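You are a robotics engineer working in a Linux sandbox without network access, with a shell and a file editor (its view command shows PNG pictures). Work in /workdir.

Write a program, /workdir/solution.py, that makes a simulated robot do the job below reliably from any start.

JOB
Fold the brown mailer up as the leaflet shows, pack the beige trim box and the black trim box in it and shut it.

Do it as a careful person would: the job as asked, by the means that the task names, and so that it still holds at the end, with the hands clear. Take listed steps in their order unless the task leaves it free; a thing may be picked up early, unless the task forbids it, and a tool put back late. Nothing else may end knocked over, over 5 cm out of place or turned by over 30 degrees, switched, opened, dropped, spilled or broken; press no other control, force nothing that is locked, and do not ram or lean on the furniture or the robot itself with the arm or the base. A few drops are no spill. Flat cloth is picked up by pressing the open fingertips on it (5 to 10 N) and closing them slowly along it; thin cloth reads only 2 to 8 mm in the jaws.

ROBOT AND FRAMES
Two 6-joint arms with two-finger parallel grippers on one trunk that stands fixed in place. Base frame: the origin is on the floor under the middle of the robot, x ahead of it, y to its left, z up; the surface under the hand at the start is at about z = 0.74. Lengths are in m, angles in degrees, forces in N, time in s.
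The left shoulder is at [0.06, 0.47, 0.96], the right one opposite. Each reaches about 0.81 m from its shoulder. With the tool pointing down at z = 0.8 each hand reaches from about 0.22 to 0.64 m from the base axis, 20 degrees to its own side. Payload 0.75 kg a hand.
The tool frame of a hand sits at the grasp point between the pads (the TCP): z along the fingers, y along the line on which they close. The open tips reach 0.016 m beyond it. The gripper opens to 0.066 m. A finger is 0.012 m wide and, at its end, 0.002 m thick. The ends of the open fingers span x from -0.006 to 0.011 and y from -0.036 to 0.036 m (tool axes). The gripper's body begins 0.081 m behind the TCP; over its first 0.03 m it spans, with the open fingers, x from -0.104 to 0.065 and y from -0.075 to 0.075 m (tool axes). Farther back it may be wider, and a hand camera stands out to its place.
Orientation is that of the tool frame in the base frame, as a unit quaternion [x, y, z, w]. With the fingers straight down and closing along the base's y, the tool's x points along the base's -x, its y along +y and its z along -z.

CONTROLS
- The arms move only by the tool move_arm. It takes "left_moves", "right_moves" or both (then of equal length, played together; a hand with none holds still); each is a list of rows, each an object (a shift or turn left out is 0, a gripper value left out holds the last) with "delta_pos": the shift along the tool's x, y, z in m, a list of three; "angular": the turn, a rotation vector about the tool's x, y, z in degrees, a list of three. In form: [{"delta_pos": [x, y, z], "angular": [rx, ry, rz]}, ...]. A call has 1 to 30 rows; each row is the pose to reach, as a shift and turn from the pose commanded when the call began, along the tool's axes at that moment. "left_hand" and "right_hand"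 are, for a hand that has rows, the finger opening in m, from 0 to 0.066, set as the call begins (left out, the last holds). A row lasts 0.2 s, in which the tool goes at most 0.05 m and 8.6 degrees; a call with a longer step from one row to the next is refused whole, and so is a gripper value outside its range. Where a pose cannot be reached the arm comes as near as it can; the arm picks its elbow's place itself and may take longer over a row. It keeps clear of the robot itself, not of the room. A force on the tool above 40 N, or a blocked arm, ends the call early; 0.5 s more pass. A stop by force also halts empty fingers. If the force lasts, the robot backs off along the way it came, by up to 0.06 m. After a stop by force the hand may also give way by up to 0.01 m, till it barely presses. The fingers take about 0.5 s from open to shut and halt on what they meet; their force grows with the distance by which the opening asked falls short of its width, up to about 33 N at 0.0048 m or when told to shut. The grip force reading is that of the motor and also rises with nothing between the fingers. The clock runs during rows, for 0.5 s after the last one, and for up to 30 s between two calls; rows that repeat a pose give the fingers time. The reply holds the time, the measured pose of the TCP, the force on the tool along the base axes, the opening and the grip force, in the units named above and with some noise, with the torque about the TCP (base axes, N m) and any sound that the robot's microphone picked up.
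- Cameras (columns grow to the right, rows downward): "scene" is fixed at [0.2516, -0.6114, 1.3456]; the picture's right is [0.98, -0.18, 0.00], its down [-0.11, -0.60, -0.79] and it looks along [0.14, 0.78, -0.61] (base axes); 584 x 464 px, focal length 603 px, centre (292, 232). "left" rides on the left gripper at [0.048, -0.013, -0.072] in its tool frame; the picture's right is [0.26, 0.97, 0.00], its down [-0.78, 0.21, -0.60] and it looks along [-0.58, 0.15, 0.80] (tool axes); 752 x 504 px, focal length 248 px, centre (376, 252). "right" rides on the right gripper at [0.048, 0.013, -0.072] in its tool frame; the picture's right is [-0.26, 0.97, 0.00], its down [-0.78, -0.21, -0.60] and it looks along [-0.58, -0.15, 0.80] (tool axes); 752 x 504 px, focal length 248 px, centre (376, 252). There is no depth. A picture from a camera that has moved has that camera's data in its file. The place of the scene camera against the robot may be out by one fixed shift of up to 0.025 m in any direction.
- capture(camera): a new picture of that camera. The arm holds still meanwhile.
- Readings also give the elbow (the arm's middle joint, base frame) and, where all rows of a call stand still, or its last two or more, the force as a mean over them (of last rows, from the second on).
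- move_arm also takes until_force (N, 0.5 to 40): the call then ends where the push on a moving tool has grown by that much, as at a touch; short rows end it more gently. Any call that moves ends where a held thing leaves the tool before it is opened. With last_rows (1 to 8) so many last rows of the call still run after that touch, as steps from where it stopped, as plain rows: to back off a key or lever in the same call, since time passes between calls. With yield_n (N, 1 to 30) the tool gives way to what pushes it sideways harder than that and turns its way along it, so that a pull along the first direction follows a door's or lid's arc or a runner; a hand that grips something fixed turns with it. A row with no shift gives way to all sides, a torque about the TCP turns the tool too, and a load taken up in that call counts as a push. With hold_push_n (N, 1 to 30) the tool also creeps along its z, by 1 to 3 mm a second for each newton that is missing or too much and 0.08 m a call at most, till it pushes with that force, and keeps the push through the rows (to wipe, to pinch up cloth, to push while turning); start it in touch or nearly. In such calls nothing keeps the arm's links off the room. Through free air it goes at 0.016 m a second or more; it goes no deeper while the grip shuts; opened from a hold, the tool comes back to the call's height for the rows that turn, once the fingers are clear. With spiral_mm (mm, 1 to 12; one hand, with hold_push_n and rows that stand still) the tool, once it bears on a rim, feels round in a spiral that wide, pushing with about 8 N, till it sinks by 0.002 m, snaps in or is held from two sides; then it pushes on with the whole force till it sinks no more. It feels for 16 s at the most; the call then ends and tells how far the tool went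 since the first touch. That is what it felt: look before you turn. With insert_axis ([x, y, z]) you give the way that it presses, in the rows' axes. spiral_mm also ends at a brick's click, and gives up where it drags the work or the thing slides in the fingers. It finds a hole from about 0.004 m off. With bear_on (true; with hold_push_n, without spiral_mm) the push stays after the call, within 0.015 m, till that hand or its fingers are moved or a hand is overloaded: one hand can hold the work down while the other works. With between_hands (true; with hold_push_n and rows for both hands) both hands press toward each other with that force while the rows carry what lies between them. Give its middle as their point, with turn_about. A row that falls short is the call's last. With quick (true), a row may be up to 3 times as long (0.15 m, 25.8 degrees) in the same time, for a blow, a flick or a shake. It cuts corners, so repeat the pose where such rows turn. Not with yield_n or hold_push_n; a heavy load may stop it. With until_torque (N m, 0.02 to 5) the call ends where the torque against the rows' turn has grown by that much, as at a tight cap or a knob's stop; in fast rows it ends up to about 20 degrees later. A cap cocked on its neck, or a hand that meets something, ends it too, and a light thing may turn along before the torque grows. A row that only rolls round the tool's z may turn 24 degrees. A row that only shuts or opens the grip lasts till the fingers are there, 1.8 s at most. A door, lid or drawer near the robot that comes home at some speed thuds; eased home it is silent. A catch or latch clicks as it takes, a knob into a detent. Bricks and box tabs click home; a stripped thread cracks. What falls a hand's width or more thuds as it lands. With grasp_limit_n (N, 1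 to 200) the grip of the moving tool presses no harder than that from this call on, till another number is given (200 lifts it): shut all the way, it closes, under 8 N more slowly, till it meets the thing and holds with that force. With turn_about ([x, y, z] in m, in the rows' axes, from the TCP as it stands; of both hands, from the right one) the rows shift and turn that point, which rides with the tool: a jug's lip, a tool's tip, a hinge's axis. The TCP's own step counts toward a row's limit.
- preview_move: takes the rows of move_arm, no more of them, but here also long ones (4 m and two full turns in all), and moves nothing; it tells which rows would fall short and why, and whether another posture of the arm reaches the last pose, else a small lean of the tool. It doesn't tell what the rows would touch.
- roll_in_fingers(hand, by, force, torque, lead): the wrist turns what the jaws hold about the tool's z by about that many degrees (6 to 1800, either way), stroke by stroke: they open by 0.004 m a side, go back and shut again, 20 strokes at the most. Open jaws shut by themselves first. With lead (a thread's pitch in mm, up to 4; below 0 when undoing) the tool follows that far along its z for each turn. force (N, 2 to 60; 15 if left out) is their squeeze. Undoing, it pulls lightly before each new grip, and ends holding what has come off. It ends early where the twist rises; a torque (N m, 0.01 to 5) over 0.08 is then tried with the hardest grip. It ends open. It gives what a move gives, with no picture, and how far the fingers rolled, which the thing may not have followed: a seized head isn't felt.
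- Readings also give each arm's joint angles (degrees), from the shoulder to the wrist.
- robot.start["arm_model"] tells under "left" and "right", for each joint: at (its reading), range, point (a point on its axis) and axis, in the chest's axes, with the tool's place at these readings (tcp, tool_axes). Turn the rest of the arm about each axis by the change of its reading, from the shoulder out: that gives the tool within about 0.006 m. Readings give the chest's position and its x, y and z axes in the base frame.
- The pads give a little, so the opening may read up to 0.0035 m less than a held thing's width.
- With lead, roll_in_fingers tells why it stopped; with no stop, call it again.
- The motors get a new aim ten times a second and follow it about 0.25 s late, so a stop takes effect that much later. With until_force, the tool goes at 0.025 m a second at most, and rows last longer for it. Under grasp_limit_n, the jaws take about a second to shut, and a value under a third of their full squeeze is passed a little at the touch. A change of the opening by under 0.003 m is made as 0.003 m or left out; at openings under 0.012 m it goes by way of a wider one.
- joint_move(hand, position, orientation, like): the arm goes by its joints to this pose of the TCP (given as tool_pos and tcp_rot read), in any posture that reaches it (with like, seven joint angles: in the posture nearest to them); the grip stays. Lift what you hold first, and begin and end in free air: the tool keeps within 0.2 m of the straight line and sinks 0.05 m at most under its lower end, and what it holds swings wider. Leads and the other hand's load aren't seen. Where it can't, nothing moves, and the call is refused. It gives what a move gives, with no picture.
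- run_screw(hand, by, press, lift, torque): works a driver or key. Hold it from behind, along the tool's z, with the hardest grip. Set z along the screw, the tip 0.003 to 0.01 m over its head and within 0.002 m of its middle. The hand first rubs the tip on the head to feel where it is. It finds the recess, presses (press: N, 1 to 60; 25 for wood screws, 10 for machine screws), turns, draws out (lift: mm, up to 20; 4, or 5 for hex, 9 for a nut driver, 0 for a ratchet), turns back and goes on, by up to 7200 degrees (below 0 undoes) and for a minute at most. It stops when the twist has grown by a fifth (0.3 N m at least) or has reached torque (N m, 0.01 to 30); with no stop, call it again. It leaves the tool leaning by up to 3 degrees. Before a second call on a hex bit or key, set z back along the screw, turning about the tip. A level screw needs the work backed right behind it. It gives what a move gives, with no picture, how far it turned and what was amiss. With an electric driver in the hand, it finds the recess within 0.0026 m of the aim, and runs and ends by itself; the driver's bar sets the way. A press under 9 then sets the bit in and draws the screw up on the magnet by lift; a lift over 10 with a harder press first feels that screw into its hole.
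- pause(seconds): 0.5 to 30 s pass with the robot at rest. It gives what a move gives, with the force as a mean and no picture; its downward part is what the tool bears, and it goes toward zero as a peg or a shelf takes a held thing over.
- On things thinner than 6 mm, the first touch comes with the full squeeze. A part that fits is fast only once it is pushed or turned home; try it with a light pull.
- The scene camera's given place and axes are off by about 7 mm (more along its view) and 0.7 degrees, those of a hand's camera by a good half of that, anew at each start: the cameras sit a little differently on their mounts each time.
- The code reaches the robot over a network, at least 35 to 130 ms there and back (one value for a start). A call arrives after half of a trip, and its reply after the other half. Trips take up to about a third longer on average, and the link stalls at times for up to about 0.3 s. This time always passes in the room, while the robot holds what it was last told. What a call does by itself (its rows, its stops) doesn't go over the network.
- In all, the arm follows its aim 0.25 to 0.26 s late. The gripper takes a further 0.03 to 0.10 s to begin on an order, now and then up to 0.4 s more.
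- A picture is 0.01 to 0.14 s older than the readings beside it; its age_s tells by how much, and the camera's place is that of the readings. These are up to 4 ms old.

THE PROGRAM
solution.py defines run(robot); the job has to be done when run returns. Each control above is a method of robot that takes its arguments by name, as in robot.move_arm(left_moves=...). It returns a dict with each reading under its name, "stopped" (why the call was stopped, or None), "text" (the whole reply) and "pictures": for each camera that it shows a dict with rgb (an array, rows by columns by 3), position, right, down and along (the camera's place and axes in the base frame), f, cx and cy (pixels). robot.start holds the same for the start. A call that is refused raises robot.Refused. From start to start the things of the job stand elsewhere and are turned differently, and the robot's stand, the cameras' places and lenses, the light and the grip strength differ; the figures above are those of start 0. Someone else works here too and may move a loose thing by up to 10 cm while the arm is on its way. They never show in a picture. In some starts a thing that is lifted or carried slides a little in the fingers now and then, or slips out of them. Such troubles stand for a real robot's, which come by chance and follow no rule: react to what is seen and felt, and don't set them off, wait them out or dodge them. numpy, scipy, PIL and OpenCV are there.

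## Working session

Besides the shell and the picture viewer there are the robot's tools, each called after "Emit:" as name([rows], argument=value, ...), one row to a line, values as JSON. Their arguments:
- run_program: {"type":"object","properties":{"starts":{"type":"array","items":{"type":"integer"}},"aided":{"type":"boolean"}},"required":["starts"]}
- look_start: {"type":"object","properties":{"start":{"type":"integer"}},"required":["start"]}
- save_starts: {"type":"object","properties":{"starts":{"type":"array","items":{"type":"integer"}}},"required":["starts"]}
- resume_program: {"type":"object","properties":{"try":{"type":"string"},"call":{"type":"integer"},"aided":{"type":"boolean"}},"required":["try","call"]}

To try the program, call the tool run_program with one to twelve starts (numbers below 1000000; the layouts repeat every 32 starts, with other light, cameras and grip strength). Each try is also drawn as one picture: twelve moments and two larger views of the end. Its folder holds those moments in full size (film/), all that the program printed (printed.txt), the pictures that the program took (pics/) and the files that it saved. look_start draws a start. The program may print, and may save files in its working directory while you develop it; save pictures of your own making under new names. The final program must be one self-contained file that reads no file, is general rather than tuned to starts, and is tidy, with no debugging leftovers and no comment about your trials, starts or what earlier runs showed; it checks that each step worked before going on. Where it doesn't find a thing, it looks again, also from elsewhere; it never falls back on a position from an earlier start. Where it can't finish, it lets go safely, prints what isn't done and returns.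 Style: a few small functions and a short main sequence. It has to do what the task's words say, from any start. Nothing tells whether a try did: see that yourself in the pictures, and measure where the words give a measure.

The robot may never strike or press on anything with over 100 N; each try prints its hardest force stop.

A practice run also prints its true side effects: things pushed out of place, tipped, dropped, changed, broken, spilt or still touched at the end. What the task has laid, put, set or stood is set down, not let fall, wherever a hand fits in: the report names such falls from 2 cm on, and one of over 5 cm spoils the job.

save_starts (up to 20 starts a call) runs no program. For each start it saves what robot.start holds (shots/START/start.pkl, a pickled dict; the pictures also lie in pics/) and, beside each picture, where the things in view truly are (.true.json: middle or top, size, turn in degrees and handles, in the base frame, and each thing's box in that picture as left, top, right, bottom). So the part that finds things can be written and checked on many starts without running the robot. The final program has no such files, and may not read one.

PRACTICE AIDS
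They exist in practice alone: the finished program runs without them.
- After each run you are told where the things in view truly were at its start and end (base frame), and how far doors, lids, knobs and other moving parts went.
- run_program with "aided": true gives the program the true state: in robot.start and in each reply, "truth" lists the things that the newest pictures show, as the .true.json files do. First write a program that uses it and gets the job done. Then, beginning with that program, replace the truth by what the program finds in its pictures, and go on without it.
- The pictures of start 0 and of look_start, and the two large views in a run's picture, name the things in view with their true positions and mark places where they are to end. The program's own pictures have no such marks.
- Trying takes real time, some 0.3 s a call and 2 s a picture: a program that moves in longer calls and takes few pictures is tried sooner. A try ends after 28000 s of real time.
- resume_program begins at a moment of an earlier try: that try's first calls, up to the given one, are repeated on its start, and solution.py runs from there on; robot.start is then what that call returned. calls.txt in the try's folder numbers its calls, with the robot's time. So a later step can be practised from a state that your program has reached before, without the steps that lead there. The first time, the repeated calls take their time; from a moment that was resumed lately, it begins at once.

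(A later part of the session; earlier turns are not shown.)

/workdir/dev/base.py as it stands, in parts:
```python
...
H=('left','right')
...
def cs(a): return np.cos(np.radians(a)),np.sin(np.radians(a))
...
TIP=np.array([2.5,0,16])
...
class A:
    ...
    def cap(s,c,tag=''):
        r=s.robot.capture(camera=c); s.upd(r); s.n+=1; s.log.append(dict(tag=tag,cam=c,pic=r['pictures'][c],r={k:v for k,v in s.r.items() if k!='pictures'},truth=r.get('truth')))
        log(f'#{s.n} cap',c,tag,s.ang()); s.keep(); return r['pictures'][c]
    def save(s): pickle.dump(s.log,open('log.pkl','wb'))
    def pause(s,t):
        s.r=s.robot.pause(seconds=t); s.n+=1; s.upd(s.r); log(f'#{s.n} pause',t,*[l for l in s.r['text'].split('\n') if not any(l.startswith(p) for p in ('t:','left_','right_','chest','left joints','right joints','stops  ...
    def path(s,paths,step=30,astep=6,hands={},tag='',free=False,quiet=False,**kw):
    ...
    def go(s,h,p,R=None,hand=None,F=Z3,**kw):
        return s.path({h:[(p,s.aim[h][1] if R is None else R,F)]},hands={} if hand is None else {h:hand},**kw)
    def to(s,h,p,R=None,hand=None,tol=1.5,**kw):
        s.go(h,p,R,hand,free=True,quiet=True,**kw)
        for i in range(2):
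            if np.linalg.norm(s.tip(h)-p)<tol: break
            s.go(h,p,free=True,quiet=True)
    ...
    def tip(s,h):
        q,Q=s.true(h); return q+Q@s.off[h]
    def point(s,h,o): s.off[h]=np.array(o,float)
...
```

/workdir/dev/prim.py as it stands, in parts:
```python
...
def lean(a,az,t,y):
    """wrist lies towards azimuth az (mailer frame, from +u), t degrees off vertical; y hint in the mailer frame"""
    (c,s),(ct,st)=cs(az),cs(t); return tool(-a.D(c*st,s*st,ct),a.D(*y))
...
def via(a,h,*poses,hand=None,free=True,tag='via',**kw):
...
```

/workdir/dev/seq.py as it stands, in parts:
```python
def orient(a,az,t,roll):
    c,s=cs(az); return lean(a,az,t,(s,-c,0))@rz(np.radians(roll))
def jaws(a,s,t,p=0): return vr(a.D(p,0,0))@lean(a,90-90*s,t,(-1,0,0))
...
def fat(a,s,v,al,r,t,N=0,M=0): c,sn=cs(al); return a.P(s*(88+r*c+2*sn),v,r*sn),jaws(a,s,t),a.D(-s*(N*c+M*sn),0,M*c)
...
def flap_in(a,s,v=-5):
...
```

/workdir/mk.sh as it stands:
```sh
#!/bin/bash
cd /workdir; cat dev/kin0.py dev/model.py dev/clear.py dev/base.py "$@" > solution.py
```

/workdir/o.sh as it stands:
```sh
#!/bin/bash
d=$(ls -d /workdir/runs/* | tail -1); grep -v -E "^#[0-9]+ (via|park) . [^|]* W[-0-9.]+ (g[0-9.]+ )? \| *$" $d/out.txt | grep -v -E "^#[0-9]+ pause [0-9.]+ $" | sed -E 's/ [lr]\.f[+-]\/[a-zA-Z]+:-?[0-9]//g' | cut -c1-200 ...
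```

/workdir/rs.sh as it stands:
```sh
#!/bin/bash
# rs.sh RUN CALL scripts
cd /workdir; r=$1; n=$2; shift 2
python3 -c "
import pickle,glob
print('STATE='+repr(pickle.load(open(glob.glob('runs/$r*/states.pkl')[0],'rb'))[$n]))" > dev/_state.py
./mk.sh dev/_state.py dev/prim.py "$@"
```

```bash
cd /workdir; cat dev/prim.py; cat dev/seq.py; cat dev/r.py
```

```text
def pinch_up(a,h,edge,e,sg,press=15,grip=7,top=35,lean=0,gap=5,astep=8,dwell=0):
    """edge (u,v), outward direction e; sg: sign of the tool's y at the outer finger"""
    P,D=a.P,a.D; e3=D(*e,0); ax=np.cross(e3,[0,0,1]); c,s=cs(lean)
    R0=tool(-s*ax-[0,0,c],sg*e3); R0=vr(-ax*2.3)@R0
    a.point(h,[2.5,-sg*17,16]); at=P(*edge,0)+e3*(gap-50)
    a.to(h,at+[0,0,30],R0,66); a.to(h,at+[0,0,10]); a.go(h,at,step=3,quiet=True)
    a.go(h,at+[0,0,2],F=[0,0,-press],quiet=True)
    a.path({h:[(a.ctip(h),R0,[0,0,-press])]*3},hands={h:0},grasp_limit_n=grip,tag=f'shut {press} {grip} {top} {gap} {astep}')
    g=a.r[h+'_opening']*1000; a.point(h,[2.5,-sg*g/2,16]); b=a.ctip(h)
    a.go(h,b,vr(ax*top)@R0,F=[0,0,-press],tag=f'up',astep=astep,quick=astep>8)
    if dwell: a.pause(dwell)
    a.go(h,b+[0,0,2],hand=a.r[h+'_opening']*1000+4,quiet=True); a.go(h,b+[0,0,40],R0,quiet=True)
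def press(a,h,u,v,N,R=None,hand=None,hi=60):
    P=a.P
    a.go(h,P(u,v,hi),R,hand,quiet=True);a.to(h,P(u,v,12)); a.go(h,P(u,v,1),step=3,quiet=True); a.go(h,P(u,v,3),F=[0,0,-N],tag='press')
def lean(a,az,t,y):
    """wrist lies towards azimuth az (mailer frame, from +u), t degrees off vertical; y hint in the mailer frame"""
    (c,s),(ct,st)=cs(az),cs(t); return tool(-a.D(c*st,s*st,ct),a.D(*y))
def lift(a,h,d=40,hand=None):
    a.go(h,a.tip(h)+[0,0,3],quiet=True); a.go(h,a.tip(h)+[0,0,d],hand=hand,quiet=True)
def via(a,h,*poses,hand=None,free=True,tag='via',**kw):
    q=ik(h,*a.aim[h]); out=[]
    for p,R in poses:
        q2=ik(h,p-R@a.off[h],R)
        if q2 is None: log('UNREACH',p); raise SystemExit
        for t in np.linspace(0,1,int(abs(q2-q).max()/4)+2)[1:]:
            x,X=fk(h,q+(q2-q)*t); out.append((x+X@a.off[h],X))
        q=q2
    a.path({h:out},hands={} if hand is None else {h:hand},free=free,tag=tag,step=45,astep=8,**kw)
def drag(a,x,y,yaw,N=5):
    P,D=a.P,a.D; at={'left':(-130,0),'right':(150,0)}; R={'left':lean(a,200,15,(0,1,0)),'right':lean(a,-20,22,(0,-1,0))}
    for h in H: a.point(h,[2.5,0,16]); via(a,h,(P(*at[h],50),R[h]),hand=0)
    a.path({h:[(P(*at[h],12),R[h])] for h in H},free=True,quiet=True); a.path({h:[(P(*at[h],2),R[h])] for h in H},step=3,quiet=True)
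    a.path({h:[(P(*at[h],2),R[h],[0,0,-N])] for h in H},tag='press')
    c0=a.c(); y0=a.T['brown mailer']['yaw']; p0={h:a.ctip(h) for h in H}; d=np.array([x,y,740])-c0
    def to(h,t): return c0+d*t+vr([0,0,(yaw-y0)*t])@(p0[h]-c0)
    a.path({h:[(to(h,t),R[h],(to(h,t)-to(h,t-.1))/np.linalg.norm(to(h,t)-to(h,t-.1))*N*.5+[0,0,-N]) for t in np.linspace(.25,1,4)] for h in H},tag='drag',step=40)
    a.path({h:[(a.tip(h)+[0,0,40],R[h])] for h in H},tag='up')
def orient(a,az,t,roll):
    c,s=cs(az); return lean(a,az,t,(s,-c,0))@rz(np.radians(roll))
def jaws(a,s,t,p=0): return vr(a.D(p,0,0))@lean(a,90-90*s,t,(-1,0,0))
def on(a,ang,n,u,v,w):
    R,t=frames({**a.A,**ang})[n]; return a.P(*(R@[u,v,w]+t))
def hold(a,h,u,v,R,N=22,hand=0,hi=100):
    a.point(h,TIP); via(a,h,(a.P(u,v,hi),R),hand=hand,free=False); press(a,h,u,v,N,hi=25)
def park(a,h):
    s=-1 if h=='left' else 1; a.point(h,TIP)
    a.go(h,a.tip(h)+[0,0,3],quiet=True); p=a.tip(h); p[2]=max(p[2],830); a.go(h,p,quiet=True)
    via(a,h,(a.P(s*190,-20,130),lean(a,90-90*s,8,(-1,0,0))),free=False,tag='park')
def pinches(a):
    P=a.P
    for h,u,v,n,k in (('right',217.5,0,'innerR',(22,13,36)),('left',-217.5,0,'innerL',(22,13,40)),('left',-133.5,-80,'fearL',(16,8,38)),('left',-133.5,82,'bearL',(16,8,38))):
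        s=np.sign(u); a.point(h,TIP); via(a,h,(P(u-s*28,v,60),jaws(a,s,0)),free=False)
        pinch_up(a,h,(u,v),(s,0),-s,*k,astep=8,dwell=1); log('set',n,a.A[n])
        if h=='right': park(a,h)
def thrust(a,e,az):
    P,D=a.P,a.D
    a.point('left',[2.5,33,16]); via(a,'left',(P(-170,e*92,45),lean(a,az,60,(-1,0,0))),hand=66,free=False)
    hold(a,'right',*((10,-10,lean(a,-30,27,(0,-1,0))) if e>0 else (45,20,lean(a,0,27,(-1,0,0)))),25,hi=60)
    a.to('left',P(-142,e*92,10)); a.go('left',P(-110,e*95,5),step=8,quiet=True)
    a.path({'left':[(P(u,e*96,w),a.aim['left'][1],D(f,0,0)) for u,w,f in ((-95,3,0),(-87,3,2),(-80,4,4),(-74,7,4))]},step=3,tag='in')
def back1(a):
    P,D=a.P,a.D; thrust(a,1,180)
    def at(th,u,r,az=0,t=60,N=0,push=0): c,s=cs(th); return P(u,54.1+r*c+1.5*s,r*s+1.3-1.3*c),lean(a,180-az,t,(0,s,-c)),D(push,-s*N,c*N)
    a.path({'left':[at(th,-75,40,12*np.sin(np.radians(th))**3,N=3,push=2*(th<50)) for th in (20,30,45,60,75,90,98)]},step=4,tag='sweep')
    a.pause(1); a.path({'left':[at(t,-78,38,11) for t in (80,60,48)]+[at(45,-165,42,11)]},tag='back'); park(a,'right')
def front(a):
    P,D=a.P,a.D; thrust(a,-1,172)
    def at(th,u,t,az,N=0,push=0,r=44): c,s=cs(th); d=1.3+6*s; return P(u,-54.1-r*c-d*s,1.3+r*s-d*c),lean(a,az,t,(-1,0,0)),D(push,s*N,c*N)
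    a.path({'left':[at(*k,N=3,push=2*(k[0]<50)) for k in ((20,-74,60,172),(30,-73,60,174),(45,-72,58,178),(60,-72,55,180),(75,-72,52,180),(88,-72,50,180))]},step=4,tag='sweep')
    a.path({'left':[at(60,-72,50,180),at(30,-68,50,180),at(30,-20,50,180)]},tag='shift')
    for th in (60,90,105,120,135,148): a.path({'left':[at(th,-20,50,180,N=4)]},step=6,tag=str(th))
    a.pause(2)
    a.path({'left':[at(th,-20,50,180) for th in (130,110,90,65)]+[(P(-60,-85,90),lean(a,180,45,(-1,0,0)))]},tag='back')
    park(a,'right')
def tower(a,keys,wait):
    P=a.P; a.point('left',TIP)
    def at(th,u,r,d,t): c,s=cs(th); return P(u,54.1+r*c+d*s,r*s-d*c),orient(a,180,t,-90)
    th=a.A['back']
    via(a,'left',(P(-190,0,130),orient(a,180,50,-90)),at(th,-165,190,45,70),hand=0,free=False)
    a.path({'left':[at(th,-45,190,45,70)]+[at(*k) for k in keys]},tag='tower',step=15); a.pause(wait)
    a.path({'left':[at(*k) for k in keys[-2:0:-1]+((68,-45,190,20,65),(68,-170,190,20,65))]},tag='back')
def back2(a):
    hold(a,'right',146,0,lean(a,0,30,(0,1,0)),hi=60)
    tower(a,((65,-45,190,16,68),(90,-45,190,10,60),(115,-35,180,5,48),(135,-25,160,3,40),(145,-22,150,2,38)),2)
    park(a,'left'); park(a,'right')
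def ears(a,s,top=140):
    P,D=a.P,a.D; h,o=H[s>0],H[s<0]; az=90-90*s
    hold(a,o,-s*45,-12,lean(a,180-az,30,(0,s,0)),20); a.point(h,TIP)
    for e,n in ((1,'bear'),(-1,'fear')):
        n+='LR'[s>0]
        def at(ph,d,r=36,b=22,N=0):
            R=orient(a,az-s*8*(ph>120),50,s*90) if e>0 else orient(a,az,50,s*60)
            return on(a,{n:ph},n,s*(85+r),e*(54.1+b),-d),R,a.Rm()@frames({**a.A,n:ph})[n][0][:,2]*N
        via(a,h,(P(s*180,e*60,90),at(0,0)[1]),at(0,22,70,40)[:2],hand=0,free=False)
        a.path({h:[at(0,22,b=30)]+[at(k,4.5,N=2) for k in range(15,top+1,15)]},tag=n,step=8); a.pause(1)
        a.path({h:[at(k,5) for k in (110,90,60)]+[(P(s*165,e*30,75),at(0,0)[1])]},tag='out')
    park(a,h)
    if s<0: park(a,o)
def inside(a,o,N=20):
    s=1 if o=='right' else -1
    hold(a,o,s*28,0,orient(a,90-130*s,23,180),N,hi=110)
def ear_press(a,o,N=14,t=70):
    P,D=a.P,a.D; s=1 if o=='right' else -1; a.point(o,TIP); R=lean(a,90-90*s,t,(0,-s,0))
    a.go(o,a.tip(o)+[0,0,3],quiet=True); a.go(o,a.tip(o)+[0,0,100],quiet=True)
    via(a,o,(P(s*135,-15,120),orient(a,90-90*s,45,s*90)),(P(s*100,-5,105),R),hand=66,free=False)
    a.to(o,P(s*50,0,84)); a.go(o,P(s*50,0,67),step=4,F=[0,0,-N],tag='on')
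    for g in (52,38,24): a.go(o,a.ctip(o),F=[0,0,-N],hand=g,grasp_limit_n=12,tag='draw')
def fat(a,s,v,al,r,t,N=0,M=0): c,sn=cs(al); return a.P(s*(88+r*c+2*sn),v,r*sn),jaws(a,s,t),a.D(-s*(N*c+M*sn),0,M*c)
def flap(a,s,v=-8):
    P,D=a.P,a.D; h,o=H[s>0],H[s<0]
    a.point(h,TIP); via(a,h,(P(s*234,v,60),jaws(a,s,32)),hand=0,free=False,grasp_limit_n=200)
    a.to(h,P(s*232,v,5)); a.go(h,P(s*215,v,4),step=6,F=D(-s*1,0,0),tag='in')
    a.path({h:[fat(a,s,v,*k) for k in ((12,122,32,1.5),(25,117,36,1.5),(40,104,44),(55,80,52),(70,60,55,0,2),(87,52,55,0,2))]},step=8,tag='raise'); a.pause(1)
    a.path({h:[fat(a,s,v,65,54,55),fat(a,s,v,40,58,58)]},tag='ease')
def flap2(a,s,v=-5,grip=15):
    P,D=a.P,a.D; h,o=H[s>0],H[s<0]
    def roll(keys):
        for u,w,t,p,g,F in keys:
            a.point(h,[2.5,-s*g/2,16]); a.go(h,P(s*u,v,w),jaws(a,s,t,p),hand=g,F=D(0,0,-F),tag=f'roll {u} {w}')
            if a.tip(h)[2]-a.ctip(h)[2]>18: a.save(); raise SystemExit
    a.path({h:[fat(a,s,v,*k) for k in ((60,58,55),(80,56,55,0,1))]},step=8,tag='raise')
    roll(((104,54,55,0,22,0),(101,50,52,0,44,1),(95,47,32,4,44,4),(91,44,15,16,44,5),(91,38,3,24,44,5),(91,28,0,25,44,4),(91,27,0,25,32,3),(91,27,0,25,22,2)))
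    a.point(h,TIP); a.go(h,P(s*85,v,27),hand=0,grasp_limit_n=grip,tag='pinch'); a.pause(1); a.cap(h)
    a.go(h,a.ctip(h),hand=0,grasp_limit_n=33,tag='pinch'); a.pause(1)
def rock(a,o,e,N,gs,u=60,v=-2):
    P,D=a.P,a.D; s=1 if o=='right' else -1; Re=vr(D(-e*7,0,0))@lean(a,90-90*s,70,(0,-s,0)); w=64+6*abs(e)
    a.go(o,P(s*u,v,w+12),Re,hand=66,quiet=True); a.go(o,P(s*u,v,w+2),F=[0,0,-N],step=4,tag=f'on {e}')
    for g in gs: a.go(o,P(s*u,v,w),F=D(0,-e*2,-N),hand=g,tag=f'draw {e}')
def rolls(a,s,keys,v=-5):
    P,D=a.P,a.D; h=H[s>0]
    for u,w,t,p,g,F,I in keys:
        a.point(h,[2.5,-s*g/2,16]); a.go(h,P(s*u,v,w),jaws(a,s,t,p),hand=g,F=D(-s*I,0,-F),tag=f'roll {u} {w} {t} {g} {F}',step=6)
        if a.tip(h)[2]-a.ctip(h)[2]>18: a.save(); raise SystemExit
def stand(a):
    P,D=a.P,a.D; h='left'; a.point(h,TIP)
    def at(th,u,r,d,t): c,s=cs(th); return P(u,54.1+r*c+d*s,r*s-d*c),orient(a,180,t,-90)
    via(a,h,(P(-190,0,130),orient(a,180,50,-90)),at(55,-165,190,45,68),hand=0,free=False,grasp_limit_n=200)
    a.path({h:[at(55,-45,190,45,68),at(65,-45,190,16,68),at(92,-45,190,10,60)]},tag='tower',step=15)
    a.path({h:[at(70,-45,190,20,65),at(70,-170,190,20,65)]},tag='back')
    R=orient(a,210,45,-90)
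    via(a,h,(P(-190,0,130),orient(a,180,50,-90)),(P(-50,-105,80),R),free=False)
    a.path({h:[(P(-45,-95,45),R),(P(-45,-59,45),R,D(0,2,0))]},step=8,tag='front')
    a.path({h:[(P(-45,-85,50),R),(P(-100,-100,100),R)]},tag='off')
def flap_up(a,s,v=-5):
    P,D=a.P,a.D; h=H[s>0]
    a.point(h,TIP); via(a,h,(P(s*234,v,60),jaws(a,s,32)),hand=0,free=False,grasp_limit_n=200)
    a.to(h,P(s*232,v,5)); a.go(h,P(s*215,v,4),step=6,F=D(-s*1,0,0),tag='in')
    a.path({h:[fat(a,s,v,*k) for k in ((12,122,32,1.5),(25,117,36,1.5),(40,104,44),(55,80,52),(70,60,55,0,2),(80,56,58,0,2))]},step=8,tag='raise')
def flap_in(a,s,v=-5):
    P,D=a.P,a.D; h=H[s>0]
    rolls(a,s,((100,54,62,0,26,0,1),(97,52,64,0,52,0,1),(90,50,64,0,52,0,2),(90,36,64,0,52,1,3),(90,25,65,0,52,2,3),(90,36,67,0,40,3,3),(89,43,69,0,30,6,3),(89,41,70,0,30,16,4),(89,39,70,0,30,28,7),
      (89,45,57,2,22,24,3),(89,50,43,5,15,22,2),(89,51,28,12,15,20,1),(89,48,14,20,15,18,0),(89,44,3,25,12,16,0)),v)
    a.point(h,TIP); a.go(h,P(s*85,v,42),jaws(a,s,0,25),hand=0,grasp_limit_n=10,F=[0,0,-14],tag='pinch')
    a.go(h,P(s*85,v,22),F=[0,0,-14],tag='wipe',step=2); a.pause(.5)
    a.go(h,P(s*83,v,24),hand=15,tag='open'); a.go(h,P(s*83,v,52),tag='rise')
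    a.go(h,P(s*85,v,52),hand=0,grasp_limit_n=12,F=[0,0,-12],tag='pinch'); a.pause(1)
    a.go(h,P(s*85,v,55),hand=30,tag='open'); a.go(h,P(s*85,v,100),tag='rise')
def run(robot):
    a=A(robot); P,D=a.P,a.D; h='right'; o='left'; s=1; v=-5
    a.point(o,TIP); a.go(o,P(-85,v,110),tag='up')
    a.go(h,a.tip(h)+[0,0,3],hand=66,quiet=True); a.go(h,P(70,0,90),tag='up'); via(a,h,(P(135,-15,120),orient(a,0,45,90)),(P(190,-20,130),lean(a,0,8,(-1,0,0))),free=False)
    inside(a,o); flap_up(a,s); flap_in(a,s); a.cap(h); a.cap('scene')
    a.save()
```

```bash
cd /workdir; cat dev/model.py; cat dev/clear.py; cat dev/trk0.py; cat t3.py t4.py; cat mont.py; cat ev.py
```

```text
TH=2.6
def mirror(half): return half+[(-u,v) for u,v in half[::-1]]
PANELS={'base':(None,None,0,mirror([(88.2,54.1),(88.2,-54.1)])),
 'front':('base',(0,-1),54.1,mirror([(85,-54.1),(85,-116.5),(9.5,-116.5),(8.2,-111.7),(4.7,-108.3)])),
 'back':('base',(0,1),54.1,mirror([(85,117.1),(85,54.1)])),
 'lid':('back',(0,1),117.1,mirror([(77,221.7),(77,117.1)])),
 'tuck':('lid',(0,1),221.7,mirror([(50,279),(58.5,277.3),(66,272.4),(70.8,265.3),(72.5,257),(72.5,221.7)]))}
for n,s in (('L',-1),('R',1)):
    def side(pts,t=1): return [(s*u,t*v) for u,v in pts][::s*t]
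    ear=[(85,115),(108,114),(133.5,99.5),(133.5,61),(130,57),(85,57)]
    PANELS['wing'+n]=('lid',(s,0),77,side([(77,215),(130,196),(130,165),(122.5,152.5),(112,140.5),(101,130),(89,122.5),(77,119)]))
    PANELS['fear'+n]=('front',(s,0),85,side(ear,-1)); PANELS['bear'+n]=('back',(s,0),85,side(ear))
    PANELS['outer'+n]=('base',(s,0),88.2,side([(88.2,55),(151.3,55),(151.3,-55),(88.2,-55)]))
    PANELS['top'+n]=('outer'+n,(s,0),151.3,side([(151.3,51.5),(158,51.5),(158,-51.5),(151.3,-51.5)]))
    h=[(158,51.5),(217.5,48),(217.5,39),(221,37),(221,20),(217.5,18)]
    PANELS['inner'+n]=('top'+n,(s,0),158,side(h+[(u,-v) for u,v in h[::-1]]))
def frames(ang):
    F={}
    for n,(par,e,d,_) in PANELS.items():
        if par is None: F[n]=(np.eye(3),np.zeros(3)); continue
        h=np.array([e[0]*d,e[1]*d,TH/2]); R=Rot.from_rotvec(np.array([e[1],-e[0],0])*ang.get(n,0),degrees=True).as_matrix()
        Rp,tp=F[par]; F[n]=(Rp@R,tp+Rp@(h-R@h))
    return F
from scipy.spatial import cKDTree
import cv2
def _prism(secs,step=4):
    out=[]
    for (z0,*a),(z1,*b) in zip(secs,secs[1:]):
        for t in np.linspace(0,1,int(abs(z1-z0)/step)+2):
            x0,x1,y0,y1=np.array(a)*(1-t)+np.array(b)*t; xs=np.linspace(x0,x1,int(abs(x1-x0)/step)+2); ys=np.linspace(y0,y1,int(abs(y1-y0)/step)+2)
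            X,Y=np.meshgrid(xs,ys); m=np.ones(X.shape,bool)
            if 0<t<1: m[1:-1,1:-1]=0
            out.append(np.c_[X[m],Y[m],X[m]*0+z0+(z1-z0)*t])
    return np.vstack(out)
FING=_prism([(16,-3.5,8.5,0,2),(-40,-21,25,5,24),(-60,-26,28,6,27),(-81,-18,20,6,26)],3)
PARTS={'rail':_prism([(-81,-28,28,-76,76),(-105,-28,28,-76,76)]),'body':_prism([(-105,-38,22,-25,25),(-165,-38,25,-32,32),(-225,-25,25,-35,35)]),
 'd405':_prism([(-98,-104,-80,-25,25),(-122,-112,-40,-25,25),(-142,-85,-40,-25,25)])}
CAM=_prism([(-72,50,62,-10,10),(-84,25,67,-12,12),(-95,25,58,-12,12)])
def handpts(h,p,R,g,q=None):
    d={k:v for k,v in PARTS.items()}; d['cam']=CAM+[0,-13 if h=='left' else 13,0]
    d['f+']=FING+[0,g/2,0]; d['f-']=d['f+']*[1,-1,1]
    d={k:v@R.T+p for k,v in d.items()}
    if q is not None:
        J=fk(h,q,True)[2]; a,b=J[2],J[3]; t=np.linspace(0,1,40)[:,None]; ax=(b-a)/300; n1=np.cross(ax,[0,0,1]); n1/=np.linalg.norm(n1); n2=np.cross(ax,n1)
        d['arm']=np.vstack([a+(b-a)*t+28*(np.cos(f)*n1+np.sin(f)*n2) for f in np.arange(0,6.28,.4)])
    return d
_PP={}
for n,(_,_,_,poly) in PANELS.items():
    poly=np.array(poly,'f4'); g=np.mgrid[poly[:,0].min():poly[:,0].max():3,poly[:,1].min():poly[:,1].max():3].reshape(2,-1).T
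    g=[q for q in g if cv2.pointPolygonTest(poly,tuple(map(float,q)),False)>0]
    for a,b in zip(poly,np.roll(poly,-1,0)): g+=list(np.linspace(a,b,int(np.linalg.norm(b-a)/2)+2))
    _PP[n]=np.c_[np.array(g),np.full(len(g),TH/2)]
def clearance(hands,c,Rm,ang,lim=12):
    F=frames(ang); names=[];pts=[]
    for n,(R,t) in F.items(): pts.append((_PP[n]@R.T+t)@Rm.T+c); names+=[n]*len(_PP[n])
    T=cKDTree(np.vstack(pts)); out={}
    for h,d in hands.items():
        for k,v in d.items():
            dd,i=T.query(v,distance_upper_bound=lim+1.3)
            for j in np.where(np.isfinite(dd))[0]:
                key=f'{h[0]}.{k}/{names[i[j]]}'; out[key]=min(out.get(key,99),dd[j]-1.3)
            if k[0]!='f' and v[:,2].min()-740<lim: out[f'{h[0]}.{k}/table']=v[:,2].min()-740
            t=np.linalg.norm(np.maximum(v[:,[0,2]]-[170,840],0),axis=1).min()
            if t<25: out[f'{h[0]}.{k}/trunk']=t
    if len(hands)==2:
        for k,v in hands['left'].items():
            T=cKDTree(v)
            for m,w in hands['right'].items():
                t=T.query(w,distance_upper_bound=30)[0].min()
                if t<30: out[f'l.{k}/r.{m}']=t
    return out
# flat-blank camera fit (development)
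import numpy as np, cv2, pickle, json
from scipy.spatial.transform import Rotation as Rot
from scipy.ndimage import map_coordinates
TH=2.6
HALF=[(0,279),(50,279),(58.5,277.3),(66,272.4),(70.8,265.3),(72.5,257),(72.5,221.7),(77,221.7),(77,215),(130,196),(130,166),(122,153),(112,140.5),(101,130),(89,122.5),(77,119),(77,117),(85,117),(85,115),(108,114),(133.5,99.5),(133.5,59),(131,57),(88,57),(88,55),(151,55),(151,51.5),(217.5,48),(217.5,39),(221,37),(221,20),(217.5,18)]
HALF+= [(u,-v) for u,v in HALF[:16:-1]]+[(85,-116.5),(9.5,-116.5),(8.2,-111.7),(4.7,-108.3),(0,-107)]
OUT=np.array(HALF+[(-u,v) for u,v in HALF[-2:0:-1]],float)  # clockwise
def samples(poly,step=4,minlen=5):
    P=[];N=[]
    for a,b in zip(poly,np.roll(poly,-1,0)):
        L=np.linalg.norm(b-a)
        if L<minlen: continue
        t=(b-a)/L; n=np.array([-t[1],t[0]]); k=max(1,int(L/step))
        for s in (np.arange(k)+.5)/k: P.append(a+(b-a)*s);N.append(n)
    return np.array(P),np.array(N)
SP,SN=samples(OUT)
ok=~((abs(SP[:,0])>86)&(abs(SP[:,0])<135)&(abs(abs(SP[:,1])-56)<2.5)); SP,SN=SP[ok],SN[ok]
def cardness(rgb):
    f=rgb.astype('f4')+4
    return cv2.GaussianBlur((f[...,0]-f[...,1]),(0,0),0.7), f
def proj(P,R,c,pic):
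    q=(P-c)@R
    return np.stack([pic['f']*q[:,0]/q[:,2]+pic['cx']-.5,pic['f']*q[:,1]/q[:,2]+pic['cy']-.5],1),q[:,2]
def cam(pic):
    R=np.c_[pic['right'],pic['down'],pic['along']]; return Rot.from_matrix(R).as_matrix(),np.array(pic['position'])*1000
def fit(pic,M,yaw,ranges=(40,25,12,6,3,2),draw=None,sig=(12,5)):
    Rm=Rot.from_euler('z',yaw,degrees=True).as_matrix(); R0,c0=cam(pic); R0=Rm.T@R0; c0=Rm.T@(c0-np.array([M[0]*1000,M[1]*1000,740]))
    R,c=R0.copy(),c0.copy(); g,f=cardness(pic['rgb']); lum=f.mean(2); ch=g/cv2.GaussianBlur(lum,(0,0),.7)
    dark=cv2.dilate((lum<0.35*np.median(lum[ch>0.12])).astype('u1'),np.ones((1,1)))
    Hh,W=lum.shape
    for rg in ranges:
      for it in range(2):
        facing=((c[:2]-SP)*SN).sum(1)>0
        P=np.c_[SP,np.where(facing,0,TH)]
        x,d=proj(P,R,c,pic); x2,_=proj(P+np.c_[-SN[:,1],SN[:,0],0*d],R,c,pic); x3,_=proj(P+np.c_[SN,0*d],R,c,pic)
        t=x2-x; n=np.c_[t[:,1],-t[:,0]]; n/=np.linalg.norm(n,axis=1)[:,None]; n*=np.sign(((x3-x)*n).sum(1))[:,None]
        s=np.arange(-rg-3,rg+3.1,0.5); X=x[:,None]+s[None,:,None]*n[:,None]
        pr=map_coordinates(g,[X[...,1],X[...,0]],order=1,mode='nearest'); dk=map_coordinates(dark,[X[...,1],X[...,0]],order=0,mode='constant',cval=1)
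        pc=map_coordinates(ch,[X[...,1],X[...,0]],order=1,mode='nearest')
        gr=pr[:,4:-8]-pr[:,8:-4]; gr=gr*((dk[:,:-12]+dk[:,12:])==0)*(pc[:,:-12]>0.08)*(pc[:,12:]<0.02); ss=s[6:-6]
        k=np.argmax(gr*np.exp(-0.5*(ss/rg)**2),1); i=np.arange(len(k)); kk=np.clip(k,1,len(ss)-2)
        a,b,cc=gr[i,kk-1],gr[i,kk],gr[i,kk+1]; sub=np.clip(0.5*(a-cc)/np.minimum(a-2*b+cc,-1e-6),-1,1)*0.5
        off=ss[kk]+sub; good=(gr[i,k]>8)&(d>20)&(x[:,0]>3)&(x[:,0]<W-3)&(x[:,1]>3)&(x[:,1]<Hh-3)
        if good.sum()<15: return None
        tgt=(x+off[:,None]*n)[good]; nn=n[good]; Pg=P[good]
        for gn in range(4):
            def res(dx):
                Rr=Rot.from_rotvec(dx[3:]).as_matrix()@R; cc=c+dx[:3]
                return ((proj(Pg,Rr,cc,pic)[0]-tgt)*nn).sum(1),np.r_[(cc-c0)/sig[0],Rot.from_matrix(Rr@R0.T).as_rotvec(degrees=True)/sig[1]]
            r,p=res(np.zeros(6)); e=np.diag([.01]*3+[1e-4]*3); J=np.array([(np.concatenate(res(v))-np.r_[r,p])/v.sum() for v in e]).T
            sc=max(0.5,rg/5); w=np.r_[1/(1+(r/sc)**2)/sc**2/4,np.ones(6)]
            Hs=J.T@(w[:,None]*J); dx=-np.linalg.solve(Hs,J.T@(w*np.r_[r,p])); R=Rot.from_rotvec(dx[3:]).as_matrix()@R; c=c+dx[:3]
    if draw:
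        im=pic['rgb'].copy(); im=cv2.resize(im,None,fx=2,fy=2)
        for q,gd in zip(x,good):
            if np.all(np.abs(q)<2000): cv2.circle(im,tuple(int(v*2+.5) for v in q),1,(255,0,0) if gd else (0,0,255),-1)
        cv2.imwrite(draw,im[...,::-1])
    return dict(R=R,c=c,R0=R0,c0=c0,Rm=Rm,n=int((abs(r)<1).sum()),rms=np.median(abs(r)),sd=np.sqrt(np.diag(np.linalg.inv(Hs))),res=r,good=good,depth=d[good])
import sys; sys.path.insert(0,'dev')
from trk0 import *
from kin0 import *
import glob
run=sys.argv[1]
L,M=pickle.load(open(glob.glob(f'runs/{run}*/log.pkl')[0],'rb'))
out=[]
for i,e in enumerate(L):
    m=[t for t in e['truth'] if t['name']=='brown mailer']
    if not m: continue
    m=m[0]; F=fit(e['pic'],m['centre'],m['yaw'])
    if F is None or F['n']<70: print(i,'none'); continue
    h=e['cam']; Q=Rot.from_quat(e['r'][h+'_tcp_rot']).as_matrix(); p=np.array(e['r'][h+'_tool_pos'])*1000; R0,c0=cam(e['pic'])
    out.append(dict(h=h,i=i,q=jq(e['r'],h),p=p,Q=Q,R0=R0,c0=c0,R=F['Rm']@F['R'],c=F['Rm']@F['c']+[m['centre'][0]*1000,m['centre'][1]*1000,740],n=F['n'],rms=F['rms'],sd=F['sd'],M=m))
pickle.dump(out,open(f'cal{run}.pkl','wb'))
np.set_printoptions(suppress=True,precision=2,linewidth=200)
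for o in out[::3]: print(o['h'][0],o['i'],o['n'],round(o['rms'],2),o['q'],o['Q'].T@(o['c0']-o['p']),o['Q'].T@(o['c']-o['c0']),Rot.from_matrix(o['Q'].T@o['R']@o['R0'].T@o['Q']).as_rotvec(degrees=True))
import sys; sys.path.insert(0,'dev')
from kin0 import *
import pickle
from scipy.optimize import least_squares
np.set_printoptions(suppress=True,precision=2,linewidth=200)
D=pickle.load(open(f'cal{sys.argv[1]}.pkl','rb'))
def grav(h,q):
    p,R,pts,ax=fk(h,q,True); sh,el,wr=pts[0],pts[2],pts[3]
    ms=[(0.8,(sh+el)/2+(el-sh)*.2,1),(0.32,el+(wr-el)*.35,2),(0.42,el+(wr-el)*.85,3),(0.115,wr+R[:,2]*45,4),(0.6,wr+R@[-15,0,100],5)]
    tau=np.zeros(6)
    for m,c,j in ms: tau[:j+1]+=(ax[:j+1]*np.cross((c-pts[:j+1])/1000,[0,0,-9.81*m])).sum(1)
    return tau
for h in ('left','right'):
    d=[o for o in D if o['h']==h]
    Rc=Rot.from_matrix([o['Q'].T@o['R0'] for o in d]).mean().as_matrix(); pc=np.mean([o['Q'].T@(o['c0']-o['p']) for o in d],0)
    print(h,pc,Rc.T.round(3).tolist())
    pc=np.array([48,-13 if h=='left' else 13,-72.])
    for o in d:
        Q=o['R0']@Rc.T; o['qq']=ik(h,o['c0']-Q@pc,Q); o['g']=grav(h,o['qq'])
    def model(x,o):
        p,R=fk(h,o['qq']+x[:6]+x[12:18]*o['g']+x[18:24]*np.tanh(o['g']/0.05))
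        return p+R@(pc+x[6:9]),R@Rot.from_rotvec(x[9:12],degrees=True).as_matrix()@Rc
    for name,sg in (('offs',[5]*6+[3]*3+[.5]*3+[1e-4]*12),('flex',[5]*6+[3]*3+[.5]*3+[5]*6+[1e-4]*6),('flex+play',[5]*6+[3]*3+[.5]*3+[5]*6+[2]*6)):
        sg=np.array(sg)
        def res(x):
            r=[]
            for o in d:
                c,R=model(x,o); r+=list((c-o['c'])/1.0)+list(Rot.from_matrix(R@o['R'].T).as_rotvec(degrees=True)/.3)
            return np.r_[r,x/sg]
        s=least_squares(res,np.zeros(24),loss='soft_l1'); r=s.fun[:-24].reshape(-1,6)*[1,1,1,.3,.3,.3]
        print(name,'off',s.x[:6],'mount',s.x[6:12],'flex',s.x[12:18],'play',s.x[18:],'\n  rms',np.sqrt((r**2).mean(0)),'mean',r.mean(0))
    for o,rr in list(zip(d,r))[:14]: print('   ',o['i'],rr,o['g'])
import sys,glob
from PIL import Image, ImageDraw
# mont.py run cols scale names...
run=sorted(glob.glob(f'/workdir/runs/{sys.argv[1]}*'))[-1] if sys.argv[1]!='-' else sorted(glob.glob('/workdir/runs/*'))[-1]
cols=int(sys.argv[2]);sc=float(sys.argv[3]);fs=[]
for n in sys.argv[4:]:
    fs+=sorted(glob.glob(f'{run}/pics/{n}*.png')) or sorted(glob.glob(f'{run}/{n}*.png'))+sorted(glob.glob(f'{run}/{n}*.jpg'))
ims=[]
for f in fs:
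    im=Image.open(f)
    if f.endswith('left.png') or f.endswith('right.png'): im=im.rotate(180)
    im=im.point(lambda v:int(255*(v/255)**0.7)).resize((int(im.width*sc),int(im.height*sc)),Image.LANCZOS)
    ImageDraw.Draw(im).text((4,4),f.split('/')[-1],fill=(255,255,0)); ims.append(im)
W=max(i.width for i in ims);Hh=max(i.height for i in ims)
o=Image.new('RGB',(W*cols,Hh*((len(ims)+cols-1)//cols)))
for i,im in enumerate(ims): o.paste(im,((i%cols)*W,(i//cols)*Hh))
o.save('/workdir/pics/m.png')
exec(''.join(open(f'/workdir/dev/{n}.py').read() for n in ('kin0','model','clear')))
def cs(a): return np.cos(np.radians(a)),np.sin(np.radians(a))
def tool(z,y):
    z=np.array(z,float);z/=np.linalg.norm(z);y=np.array(y,float);y=y-z*(y@z);y/=np.linalg.norm(y)
    return np.c_[np.cross(y,z),y,z]
def lean(az,t,y):
    (c,s),(ct,st)=cs(az),cs(t); return tool([-c*st,-s*st,-ct],y)
RM=rz(-np.pi/2)
def ev(tag,ang,*hs,xc=360,ycs=(60,150),lim=10):
    """hs: (hand, tip, R, opening, finger sign)"""
    s=f'{tag:12}'; far={}
    for yc in ycs:
        c=np.array([xc,yc,740.]); pts={}
        for h,tip,R,g,sg in hs:
            Rw=RM@R; p=c+RM@tip-Rw@[2.5,sg*g/2,16]; q=ik(h,p,Rw)
            if q is None: s+=f' {h[0]}:UNREACH'
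            else: s+=f' {h[0]}:q3={q[2]:.0f},{q[3]:.0f},{q[4]:.0f},{q[5]:.0f}'
            pts[h]=handpts(h,p,Rw,g,q)
            if h=='right' and yc>=100:
                a=np.vstack(list(pts[h].values())); d=np.hypot(np.maximum(380-a[:,0],0),np.maximum(a[:,1]-(yc-395),0)).min()
                if d<50: far['up']=d
        for k,v in clearance(pts,c,RM,ang,lim).items(): far[k]=min(v,far.get(k,99))
        s+=' |'
    print(s,' '.join(f'{k}:{v:.0f}' for k,v in far.items()))
def pt(ang,name,u,v,w=0):
    R,t=frames(ang)[name]; return R@[u,v,w]+t
# fast clearance: 2-D distance fields per panel
from scipy.ndimage import distance_transform_edt
SDF={}
for n,(_,_,_,poly) in PANELS.items():
    m=np.zeros((700,700),'u1'); cv2.fillPoly(m,[np.round(np.array(poly)+350).astype('i4')],1); SDF[n]=distance_transform_edt(1-m).astype('f4')
def gap(pts,F,skip=()):
    best=(99,'')
    for n,(R,t) in F.items():
        if n in skip: continue
        q=(pts-t)@R; m=abs(q[:,2]-1.3)<30
        if not m.any(): continue
        q=q[m]; i=np.clip(np.round(q[:,:2]+350).astype(int),0,699); d=np.hypot(SDF[n][i[:,1],i[:,0]],np.maximum(abs(q[:,2]-1.3)-1.3,0)).min()
        if d<best[0]: best=(d,n)
    return best
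def local(h,tip,R,g=0,sg=0,cut=0):
    d=handpts(h,np.array(tip)-R@[2.5,sg*g/2,16],R,g); a=np.vstack(list(d.values()))
    return a[np.linalg.norm(a-tip,axis=1)>=cut]
def arm(h,tip,R,xc,ycs=(60,150),g=0,sg=0):
    """smallest q5, smallest q3, largest |q6|, or None"""
    qs=[ik(h,np.array([xc,yc,740.])+RM@tip-RM@R@[2.5,sg*g/2,16],RM@R) for yc in ycs]
    if any(q is None for q in qs): return None
    qs=np.array(qs); return qs[:,4].min(),qs[:,2].min(),abs(qs[:,5]).max(),abs(qs[:,3]).max()
def trunk(a,xc): return np.linalg.norm(np.maximum(np.c_[a[:,1]+xc-170,a[:,2]-100],0),axis=1).min()
def orient(az,t,roll):
    """roll 0: y horizontal, D405 on top"""
    c,s=cs(az); R=lean(az,t,(s,-c,0)); return R@rz(np.radians(roll))
```

```bash
cd /workdir; ls runs | tail -30; ./o.sh 60; cat runs/062*/calls.txt | tail -30
```

```text
033_start18
034_start18
035_start18
036_start18
037_start18
038_start18
039_start18
040_start18
041_start18
042_start18
043_start18
044_start18
045_start18
046_start18
047_start18
048_start18
049_start18
050_start18
051_start18
052_start18
053_start18
054_start18
055_start18
056_start18
057_start18
058_start18
059_start18
060_start18
061_start18
062_start18
#325 up l (-84 2 114) e(1 7 4) F(0 0 -5) W0.9 g21.8 front=88 back=90 outerL=90 fearL=90 bearL=90 fearR=70 bearR=70 topL=80 lid=-1 innerL=100 innerR=14 wingR=-1 M=360,101,742/-88 | 
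#327 up r (68 0 88) e(-2 0 -2) F(-5 4 -6) W-0.2 front=87 back=87 bearR=67 M=361,102,741/-88 | 
#330 via l (-60 -5 108) e(2 3 4) F(-5 -6 2) W-1.8 g0.0 q(3 30 -180)  | 
#331 via l (-31 2 114) e(2 4 5) F(-1 -2 2) W-1.5 g0.0 q(3 30 -180)  | 
#332 via l (-27 4 115) e(1 4 5) F(-5 -5 -0) W-2.2 g0.0 q(3 30 -180)  | 
#338 press l (-24 3 4) e(4 3 1) F(7 5 19) W-4.3 q(4 12 178) M=360,111,741/-89 | 
#343 in r (217 -5 5) e(1 0 1) F(7 -5 5) W1.5 innerR=14 M=360,112,741/-89 |
#344 raise r (96 -9 58) e(-4 -4 2) F(5 -4 4) W0.3 innerR=52 | 
#345 roll 100 54 62 26 0 r (96 -10 54) e(-4 -5 0) F(-1 1 3) W-0.8 g26.0  |
#346 roll 97 52 64 52 0 r (95 -6 52) e(-2 -2 0) F(4 -3 2) W0.6 g52.0 fearR=68 M=359,112,741/-89 |
#347 roll 90 50 64 52 0 r (90 -4 55) e(-0 1 5) F(11 -7 12) W2.0 g52.0 innerR=57 | 
#348 roll 90 36 64 52 1 r (83 -3 63) e(-9 2 27) F(18 -12 29) W1.7 g52.0 innerR=65 M=359,114,741/-89 | 
319 608.2 s move_arm
320 609.6 s move_arm
321 611.1 s move_arm
322 613.1 s move_arm
323 614.8 s pause
324 614.9 s capture
325 616.1 s move_arm
326 617.8 s move_arm
327 618.8 s move_arm
328 625.5 s move_arm
329 629.9 s move_arm
330 636.6 s move_arm
331 643.3 s move_arm
332 644.9 s move_arm
333 646.2 s move_arm
334 647.2 s move_arm
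335 648.2 s move_arm
336 649.3 s move_arm
337 650.9 s move_arm
338 652.7 s move_arm
339 656.0 s move_arm
340 657.2 s move_arm
341 658.3 s move_arm
342 659.3 s move_arm
343 660.5 s move_arm
344 665.6 s move_arm
345 666.6 s move_arm
346 667.9 s move_arm
347 669.0 s move_arm
348 670.2 s move_arm
```

View /workdir/start0/pics/000_scene.png

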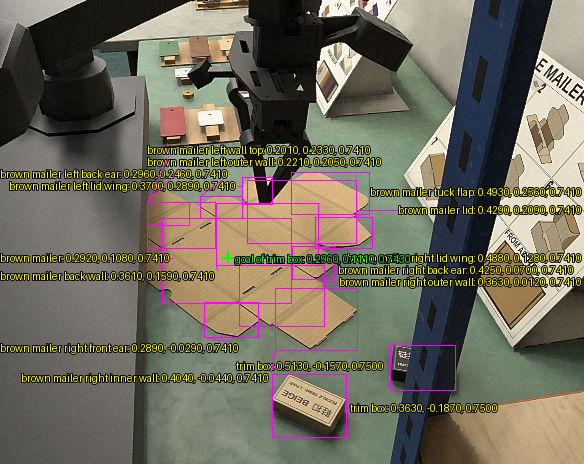

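```bash
cd /workdir; cat >> dev/seq.py <<'EOF'
def flap_lift(a,s,v=-5,top=85):
    P,D=a.P,a.D; h=H[s>0]
    a.point(h,[2.5,-s*15,16]); via(a,h,(P(s*234,v,60),jaws(a,s,35)),hand=30,free=False,grasp_limit_n=200)
    a.to(h,P(s*232,v,5)); a.path({h:[(P(s*213,v,4),jaws(a,s,35)),(P(s*197,v,24),jaws(a,s,38))]},step=6,tag='in')
    a.point(h,TIP)
    def at(al,ps,r=42): return P(s*(88.2+70*cs(al)[0]+r*cs(ps)[0]),v,1.3+70*cs(al)[1]+r*cs(ps)[1]),jaws(a,s,90-ps)
    a.go(h,*at(0,50),hand=0,grasp_limit_n=15,tag='grip'); a.pause(.5)
    a.path({h:[at(*k) for k in ((15,52),(30,56),(45,66),(60,78),(75,90),(top,100))]},step=8,tag='lift'); a.pause(1)
    a.path({h:[at(*k) for k in ((70,86),(55,72))]},step=10,tag='ease')
    a.go(h,*at(50,66,75),hand=20,tag='off')
    via(a,h,(P(s*215,v,110),jaws(a,s,45)),free=False)
    a.path({h:[fat(a,s,v,*k) for k in ((22,95,50),(35,62,52),(55,58,55),(80,56,58,0,2))]},hands={h:0},step=10,tag='raise')
EOF
cat > dev/r.py <<'EOF'
def run(robot):
    a=A(robot); P,D=a.P,a.D; h='right'; o='left'; s=1; v=-5
    a.point(o,TIP); a.go(o,P(-85,v,45),hand=0,grasp_limit_n=12,tag='hold'); a.go(o,P(-85,v,45),F=[0,0,-14],tag='hold')
    a.go(h,a.tip(h)+[0,0,3],hand=66,quiet=True); a.go(h,P(70,0,90),tag='up'); via(a,h,(P(135,-15,120),orient(a,0,45,90)),(P(190,-20,130),lean(a,0,8,(-1,0,0))),free=False)
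    flap_lift(a,s); flap_in(a,s); a.cap(h); a.cap('scene')
    a.save()
EOF
./rs.sh 061 324 dev/seq.py dev/r.py; grep -E "^#(29|30|31|32)" runs/061*/out.txt | cut -c1-220
```

```text
#306 open l (-82 0 27) e(2 6 3) F(-1 -0 -6) W1.3 g15.0 front=90 back=89 outerL=90 fearL=90 bearL=90 fearR=71 bearR=74 topL=77 lid=-1 innerL=102 innerR=14 wingR=-1 M=362,100,741/-90 | l.f+/outerL:-0
#307 rise l (-82 0 55) e(1 5 3) F(-1 -0 -5) W0.6 g14.9 M=362,100,742/-90 | l.f+/outerL:-0 l.f+/topL:0
#308 pinch l (-85 1 55) e(0 6 3) F(2 2 15) W0.6 g8.9 heard: click, click topL=80 innerL=101 M=362,100,741/-90 | 
#309 pause 1 
#310 wipe l (-85 -1 45) e(0 4 -1) F(2 3 12) W1.0 g9.0  | 
#311 wipe l (-85 -2 36) e(-0 3 -2) F(3 2 13) W0.3 g9.3  | 
#312 wipe l (-85 -2 29) e(0 3 -1) F(1 2 14) W0.3 g9.3  | 
#313 wipe l (-85 -4 20) e(-0 2 -2) F(1 1 13) W0.3 g9.1  | 
#314 open l (-82 3 27) e(1 6 3) F(-1 0 -4) W1.3 g15.2 M=362,100,742/-89 | l.f+/outerL:-0
#315 rise l (-82 3 56) e(2 8 4) F(2 2 -6) W1.9 g15.0 bearR=75 M=362,100,742/-89 t1 | l.f+/outerL:-1 l.f+/topL:0
#316 pinch l (-84 1 55) e(0 6 3) F(0 5 9) W1.0 g8.8 bearR=73 M=362,100,741/-89 | 
#317 pause 1 
#318 wipe l (-85 -1 44) e(-0 4 -2) F(5 6 17) W1.0 g9.0  | 
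#319 wipe l (-85 -2 36) e(-0 3 -2) F(3 4 18) W1.0 g9.2  | 
#320 wipe l (-85 -3 27) e(0 2 -3) F(2 3 18) W0.6 g9.1  | 
#321 wipe l (-85 -4 18) e(0 1 -4) F(2 1 19) W0.3 g9.2  | 
#322 open l (-80 4 28) e(2 5 4) F(-1 -0 -6) W0.9 g21.8 front=88 back=90 bearR=70 M=360,101,742/-88 | l.f+/outerL:1
#323 pause 1 
#324 cap left  
```

Emit:
resume_program(try="061_start18", call=324, aided=true)

```text
start 18: the program ran to its end; ended at 644 s after 13 calls; force stops 0; side effects: ml box right inner is still touched; ml box left side is still touched; ml box left inner is still touched; picture: runs/063_start18/film.png
truly, at the start (base frame, m): brown mailer middle [0.35, 0.003, 0.741], turned -99.0 degrees; trim box middle [0.355, -0.294, 0.75], turned -82.0 degrees; brown mailer inside top [0.354, 0.003, 0.743], turned -99.0 degrees; trim box middle [0.471, -0.305, 0.75], turned 148.0 degrees; brown mailer front wall middle [0.265, 0.017, 0.741], turned to 0.0 degrees (shut 90.0, open 0.0); brown mailer back wall middle [0.434, -0.01, 0.741], turned to -0.0 degrees (shut 90.0, open 0.0); brown mailer left outer wall middle [0.368, 0.122, 0.741], turned to -0.0 degrees (shut 90.0, open 0.0); brown mailer right outer wall middle [0.331, -0.115, 0.741], turned to -0.0 degrees (shut 90.0, open 0.0); brown mailer left front ear middle [0.283, 0.124, 0.741], turned to -0.0 degrees (shut 90.0, open 0.0); brown mailer left back ear middle [0.449, 0.098, 0.741], turned to 0.0 degrees (shut 90.0, open 0.0); brown mailer right front ear middle [0.25, -0.091, 0.741], turned to -0.0 degrees (shut 90.0, open 0.0); brown mailer right back ear middle [0.416, -0.117, 0.741], turned to 0.0 degrees (shut 90.0, open 0.0); brown mailer left wall top middle [0.373, 0.156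, 0.741], turned to 0.0 degrees (shut 90.0, open 0.0); brown mailer right wall top middle [0.326, -0.15, 0.741], turned to 0.0 degrees (shut 90.0, open 0.0); brown mailer lid middle [0.517, -0.023, 0.741], turned to -0.0 degrees (shut 90.0, open 0.0); brown mailer left inner wall middle [0.379, 0.19, 0.741], turned to 0.0 degrees (shut 90.0, open 0.0)
truly, at the end (base frame, m): brown mailer middle [0.356, 0.1, 0.742], turned -89.0 degrees; trim box middle [0.355, -0.294, 0.75], turned -82.0 degrees; brown mailer inside top [0.36, 0.1, 0.743], turned -89.0 degrees; trim box middle [0.471, -0.305, 0.75], turned 148.0 degrees; brown mailer left wall top middle [0.355, 0.186, 0.805], turned to 80.0 degrees (shut 90.0, open 0.0); brown mailer right inner wall middle [0.359, -0.079, 0.77], turned to 33.0 degrees (shut 90.0, open 0.0); brown mailer left inner wall middle [0.355, 0.182, 0.775], turned to 100.4 degrees (shut 90.0, open 0.0); brown mailer left outer wall middle [0.355, 0.189, 0.773], turned to 89.7 degrees (shut 90.0, open 0.0); brown mailer left front ear middle [0.323, 0.185, 0.773], turned to 89.5 degrees (shut 90.0, open 0.0); brown mailer left back ear middle [0.386, 0.186, 0.773], turned to 89.5 degrees (shut 90.0, open 0.0); brown mailer right wall top middle [0.359, -0.054, 0.747], turned to 9.2 degrees (shut 90.0, open 0.0); brown mailer right outer wall middle [0.358, -0.02, 0.744], turned to 3.2 degrees (shut 90.0, open 0.0); brown mailer left lid wing middle [0.414, 0.202, 0.857], turned to -0.3 degrees (shut 90.0, open 0.0); brown mailer front wall middle [0.301, 0.099, 0.773], turned to 87.6 degrees (shut 90.0, open 0.0); brown mailer right front ear middle [0.325, 0.007, 0.773], turned to 70.1 degrees (shut 90.0, open 0.0); brown mailer right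 back ear middle [0.391, 0.007, 0.773], turned to 66.3 degrees (shut 90.0, open 0.0)
truly, parts that move: brown mailer front wall turns from 90 (shut) to 0 (open) degrees: 0 at the start, 0 to 88.7 on the way, 87.6 at the end; brown mailer back wall turns from 90 (shut) to 0 (open) degrees: -0 at the start, -0 to 90.4 on the way, 87.5 at the end; brown mailer left outer wall turns from 90 (shut) to 0 (open) degrees: -0 at the start, -0 to 89.7 on the way, 89.7 at the end; brown mailer right outer wall turns from 90 (shut) to 0 (open) degrees: -0 at the start, -0 to 4.7 on the way, 3.2 at the end; brown mailer left front ear turns from 90 (shut) to 0 (open) degrees: -0 at the start, -0 to 89.5 on the way, 89.5 at the end; brown mailer left back ear turns from 90 (shut) to 0 (open) degrees: 0 at the start, 0 to 89.5 on the way, 89.5 at the end; brown mailer right front ear turns from 90 (shut) to 0 (open) degrees: -0 at the start, -0 to 70.7 on the way, 70.1 at the end; brown mailer right back ear turns from 90 (shut) to 0 (open) degrees: 0 at the start, 0 to 70.8 on the way, 66.3 at the end
```

```bash
cd /workdir; ./o.sh 70
```

```text
#325 hold l (-84 1 49) e(1 6 4) F(6 6 1) W1.2 g9.1 front=89 back=90 outerL=90 fearL=90 bearL=90 fearR=71 bearR=71 topL=80 lid=-1 innerL=100 innerR=14 wingR=-1 M=360,101,742/-88 t1 |
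#326 hold l (-85 0 47) e(0 4 2) F(1 2 14) W1.2 g9.4 bearR=70 M=359,101,741/-88 | 
#328 up r (68 0 90) e(-2 0 0) F(-5 5 -7) W-0.0 front=87 back=87 bearR=66 M=359,101,742/-88 | 
#329 via r (124 -21 114) e(-2 -3 -1) F(-4 5 -4) W-0.5 M=358,101,742/-88 | 
#335 in r (200 -5 20) e(3 -1 -4) F(1 1 -4) W0.9 g30.6 outerR=5 topR=3 innerR=19 M=357,101,742/-88 |
#336 grip r (183 -6 32) e(-1 -5 -2) F(-3 0 0) W-1.0 g2.9 outerR=3 topR=8 innerR=32 M=356,100,742/-89 |
#337 pause 0.5 innerR=33
UNREACH right [354.97  15.74 868.15]
```

```bash
cd /workdir; python3 - <<'EOF'
s=open('dev/seq.py').read()
s=s.replace("((15,52),(30,56),(45,66),(60,78),(75,90),(top,100))","((15,52),(30,56),(45,64),(60,74),(72,82))").replace("((70,86),(55,72))","((60,74),(45,64))").replace("at(50,66,75)","at(42,62,75)")
open('dev/seq.py','w').write(s)
EOF
./rs.sh 061 324 dev/seq.py dev/r.py
```

```text
(no output)
```

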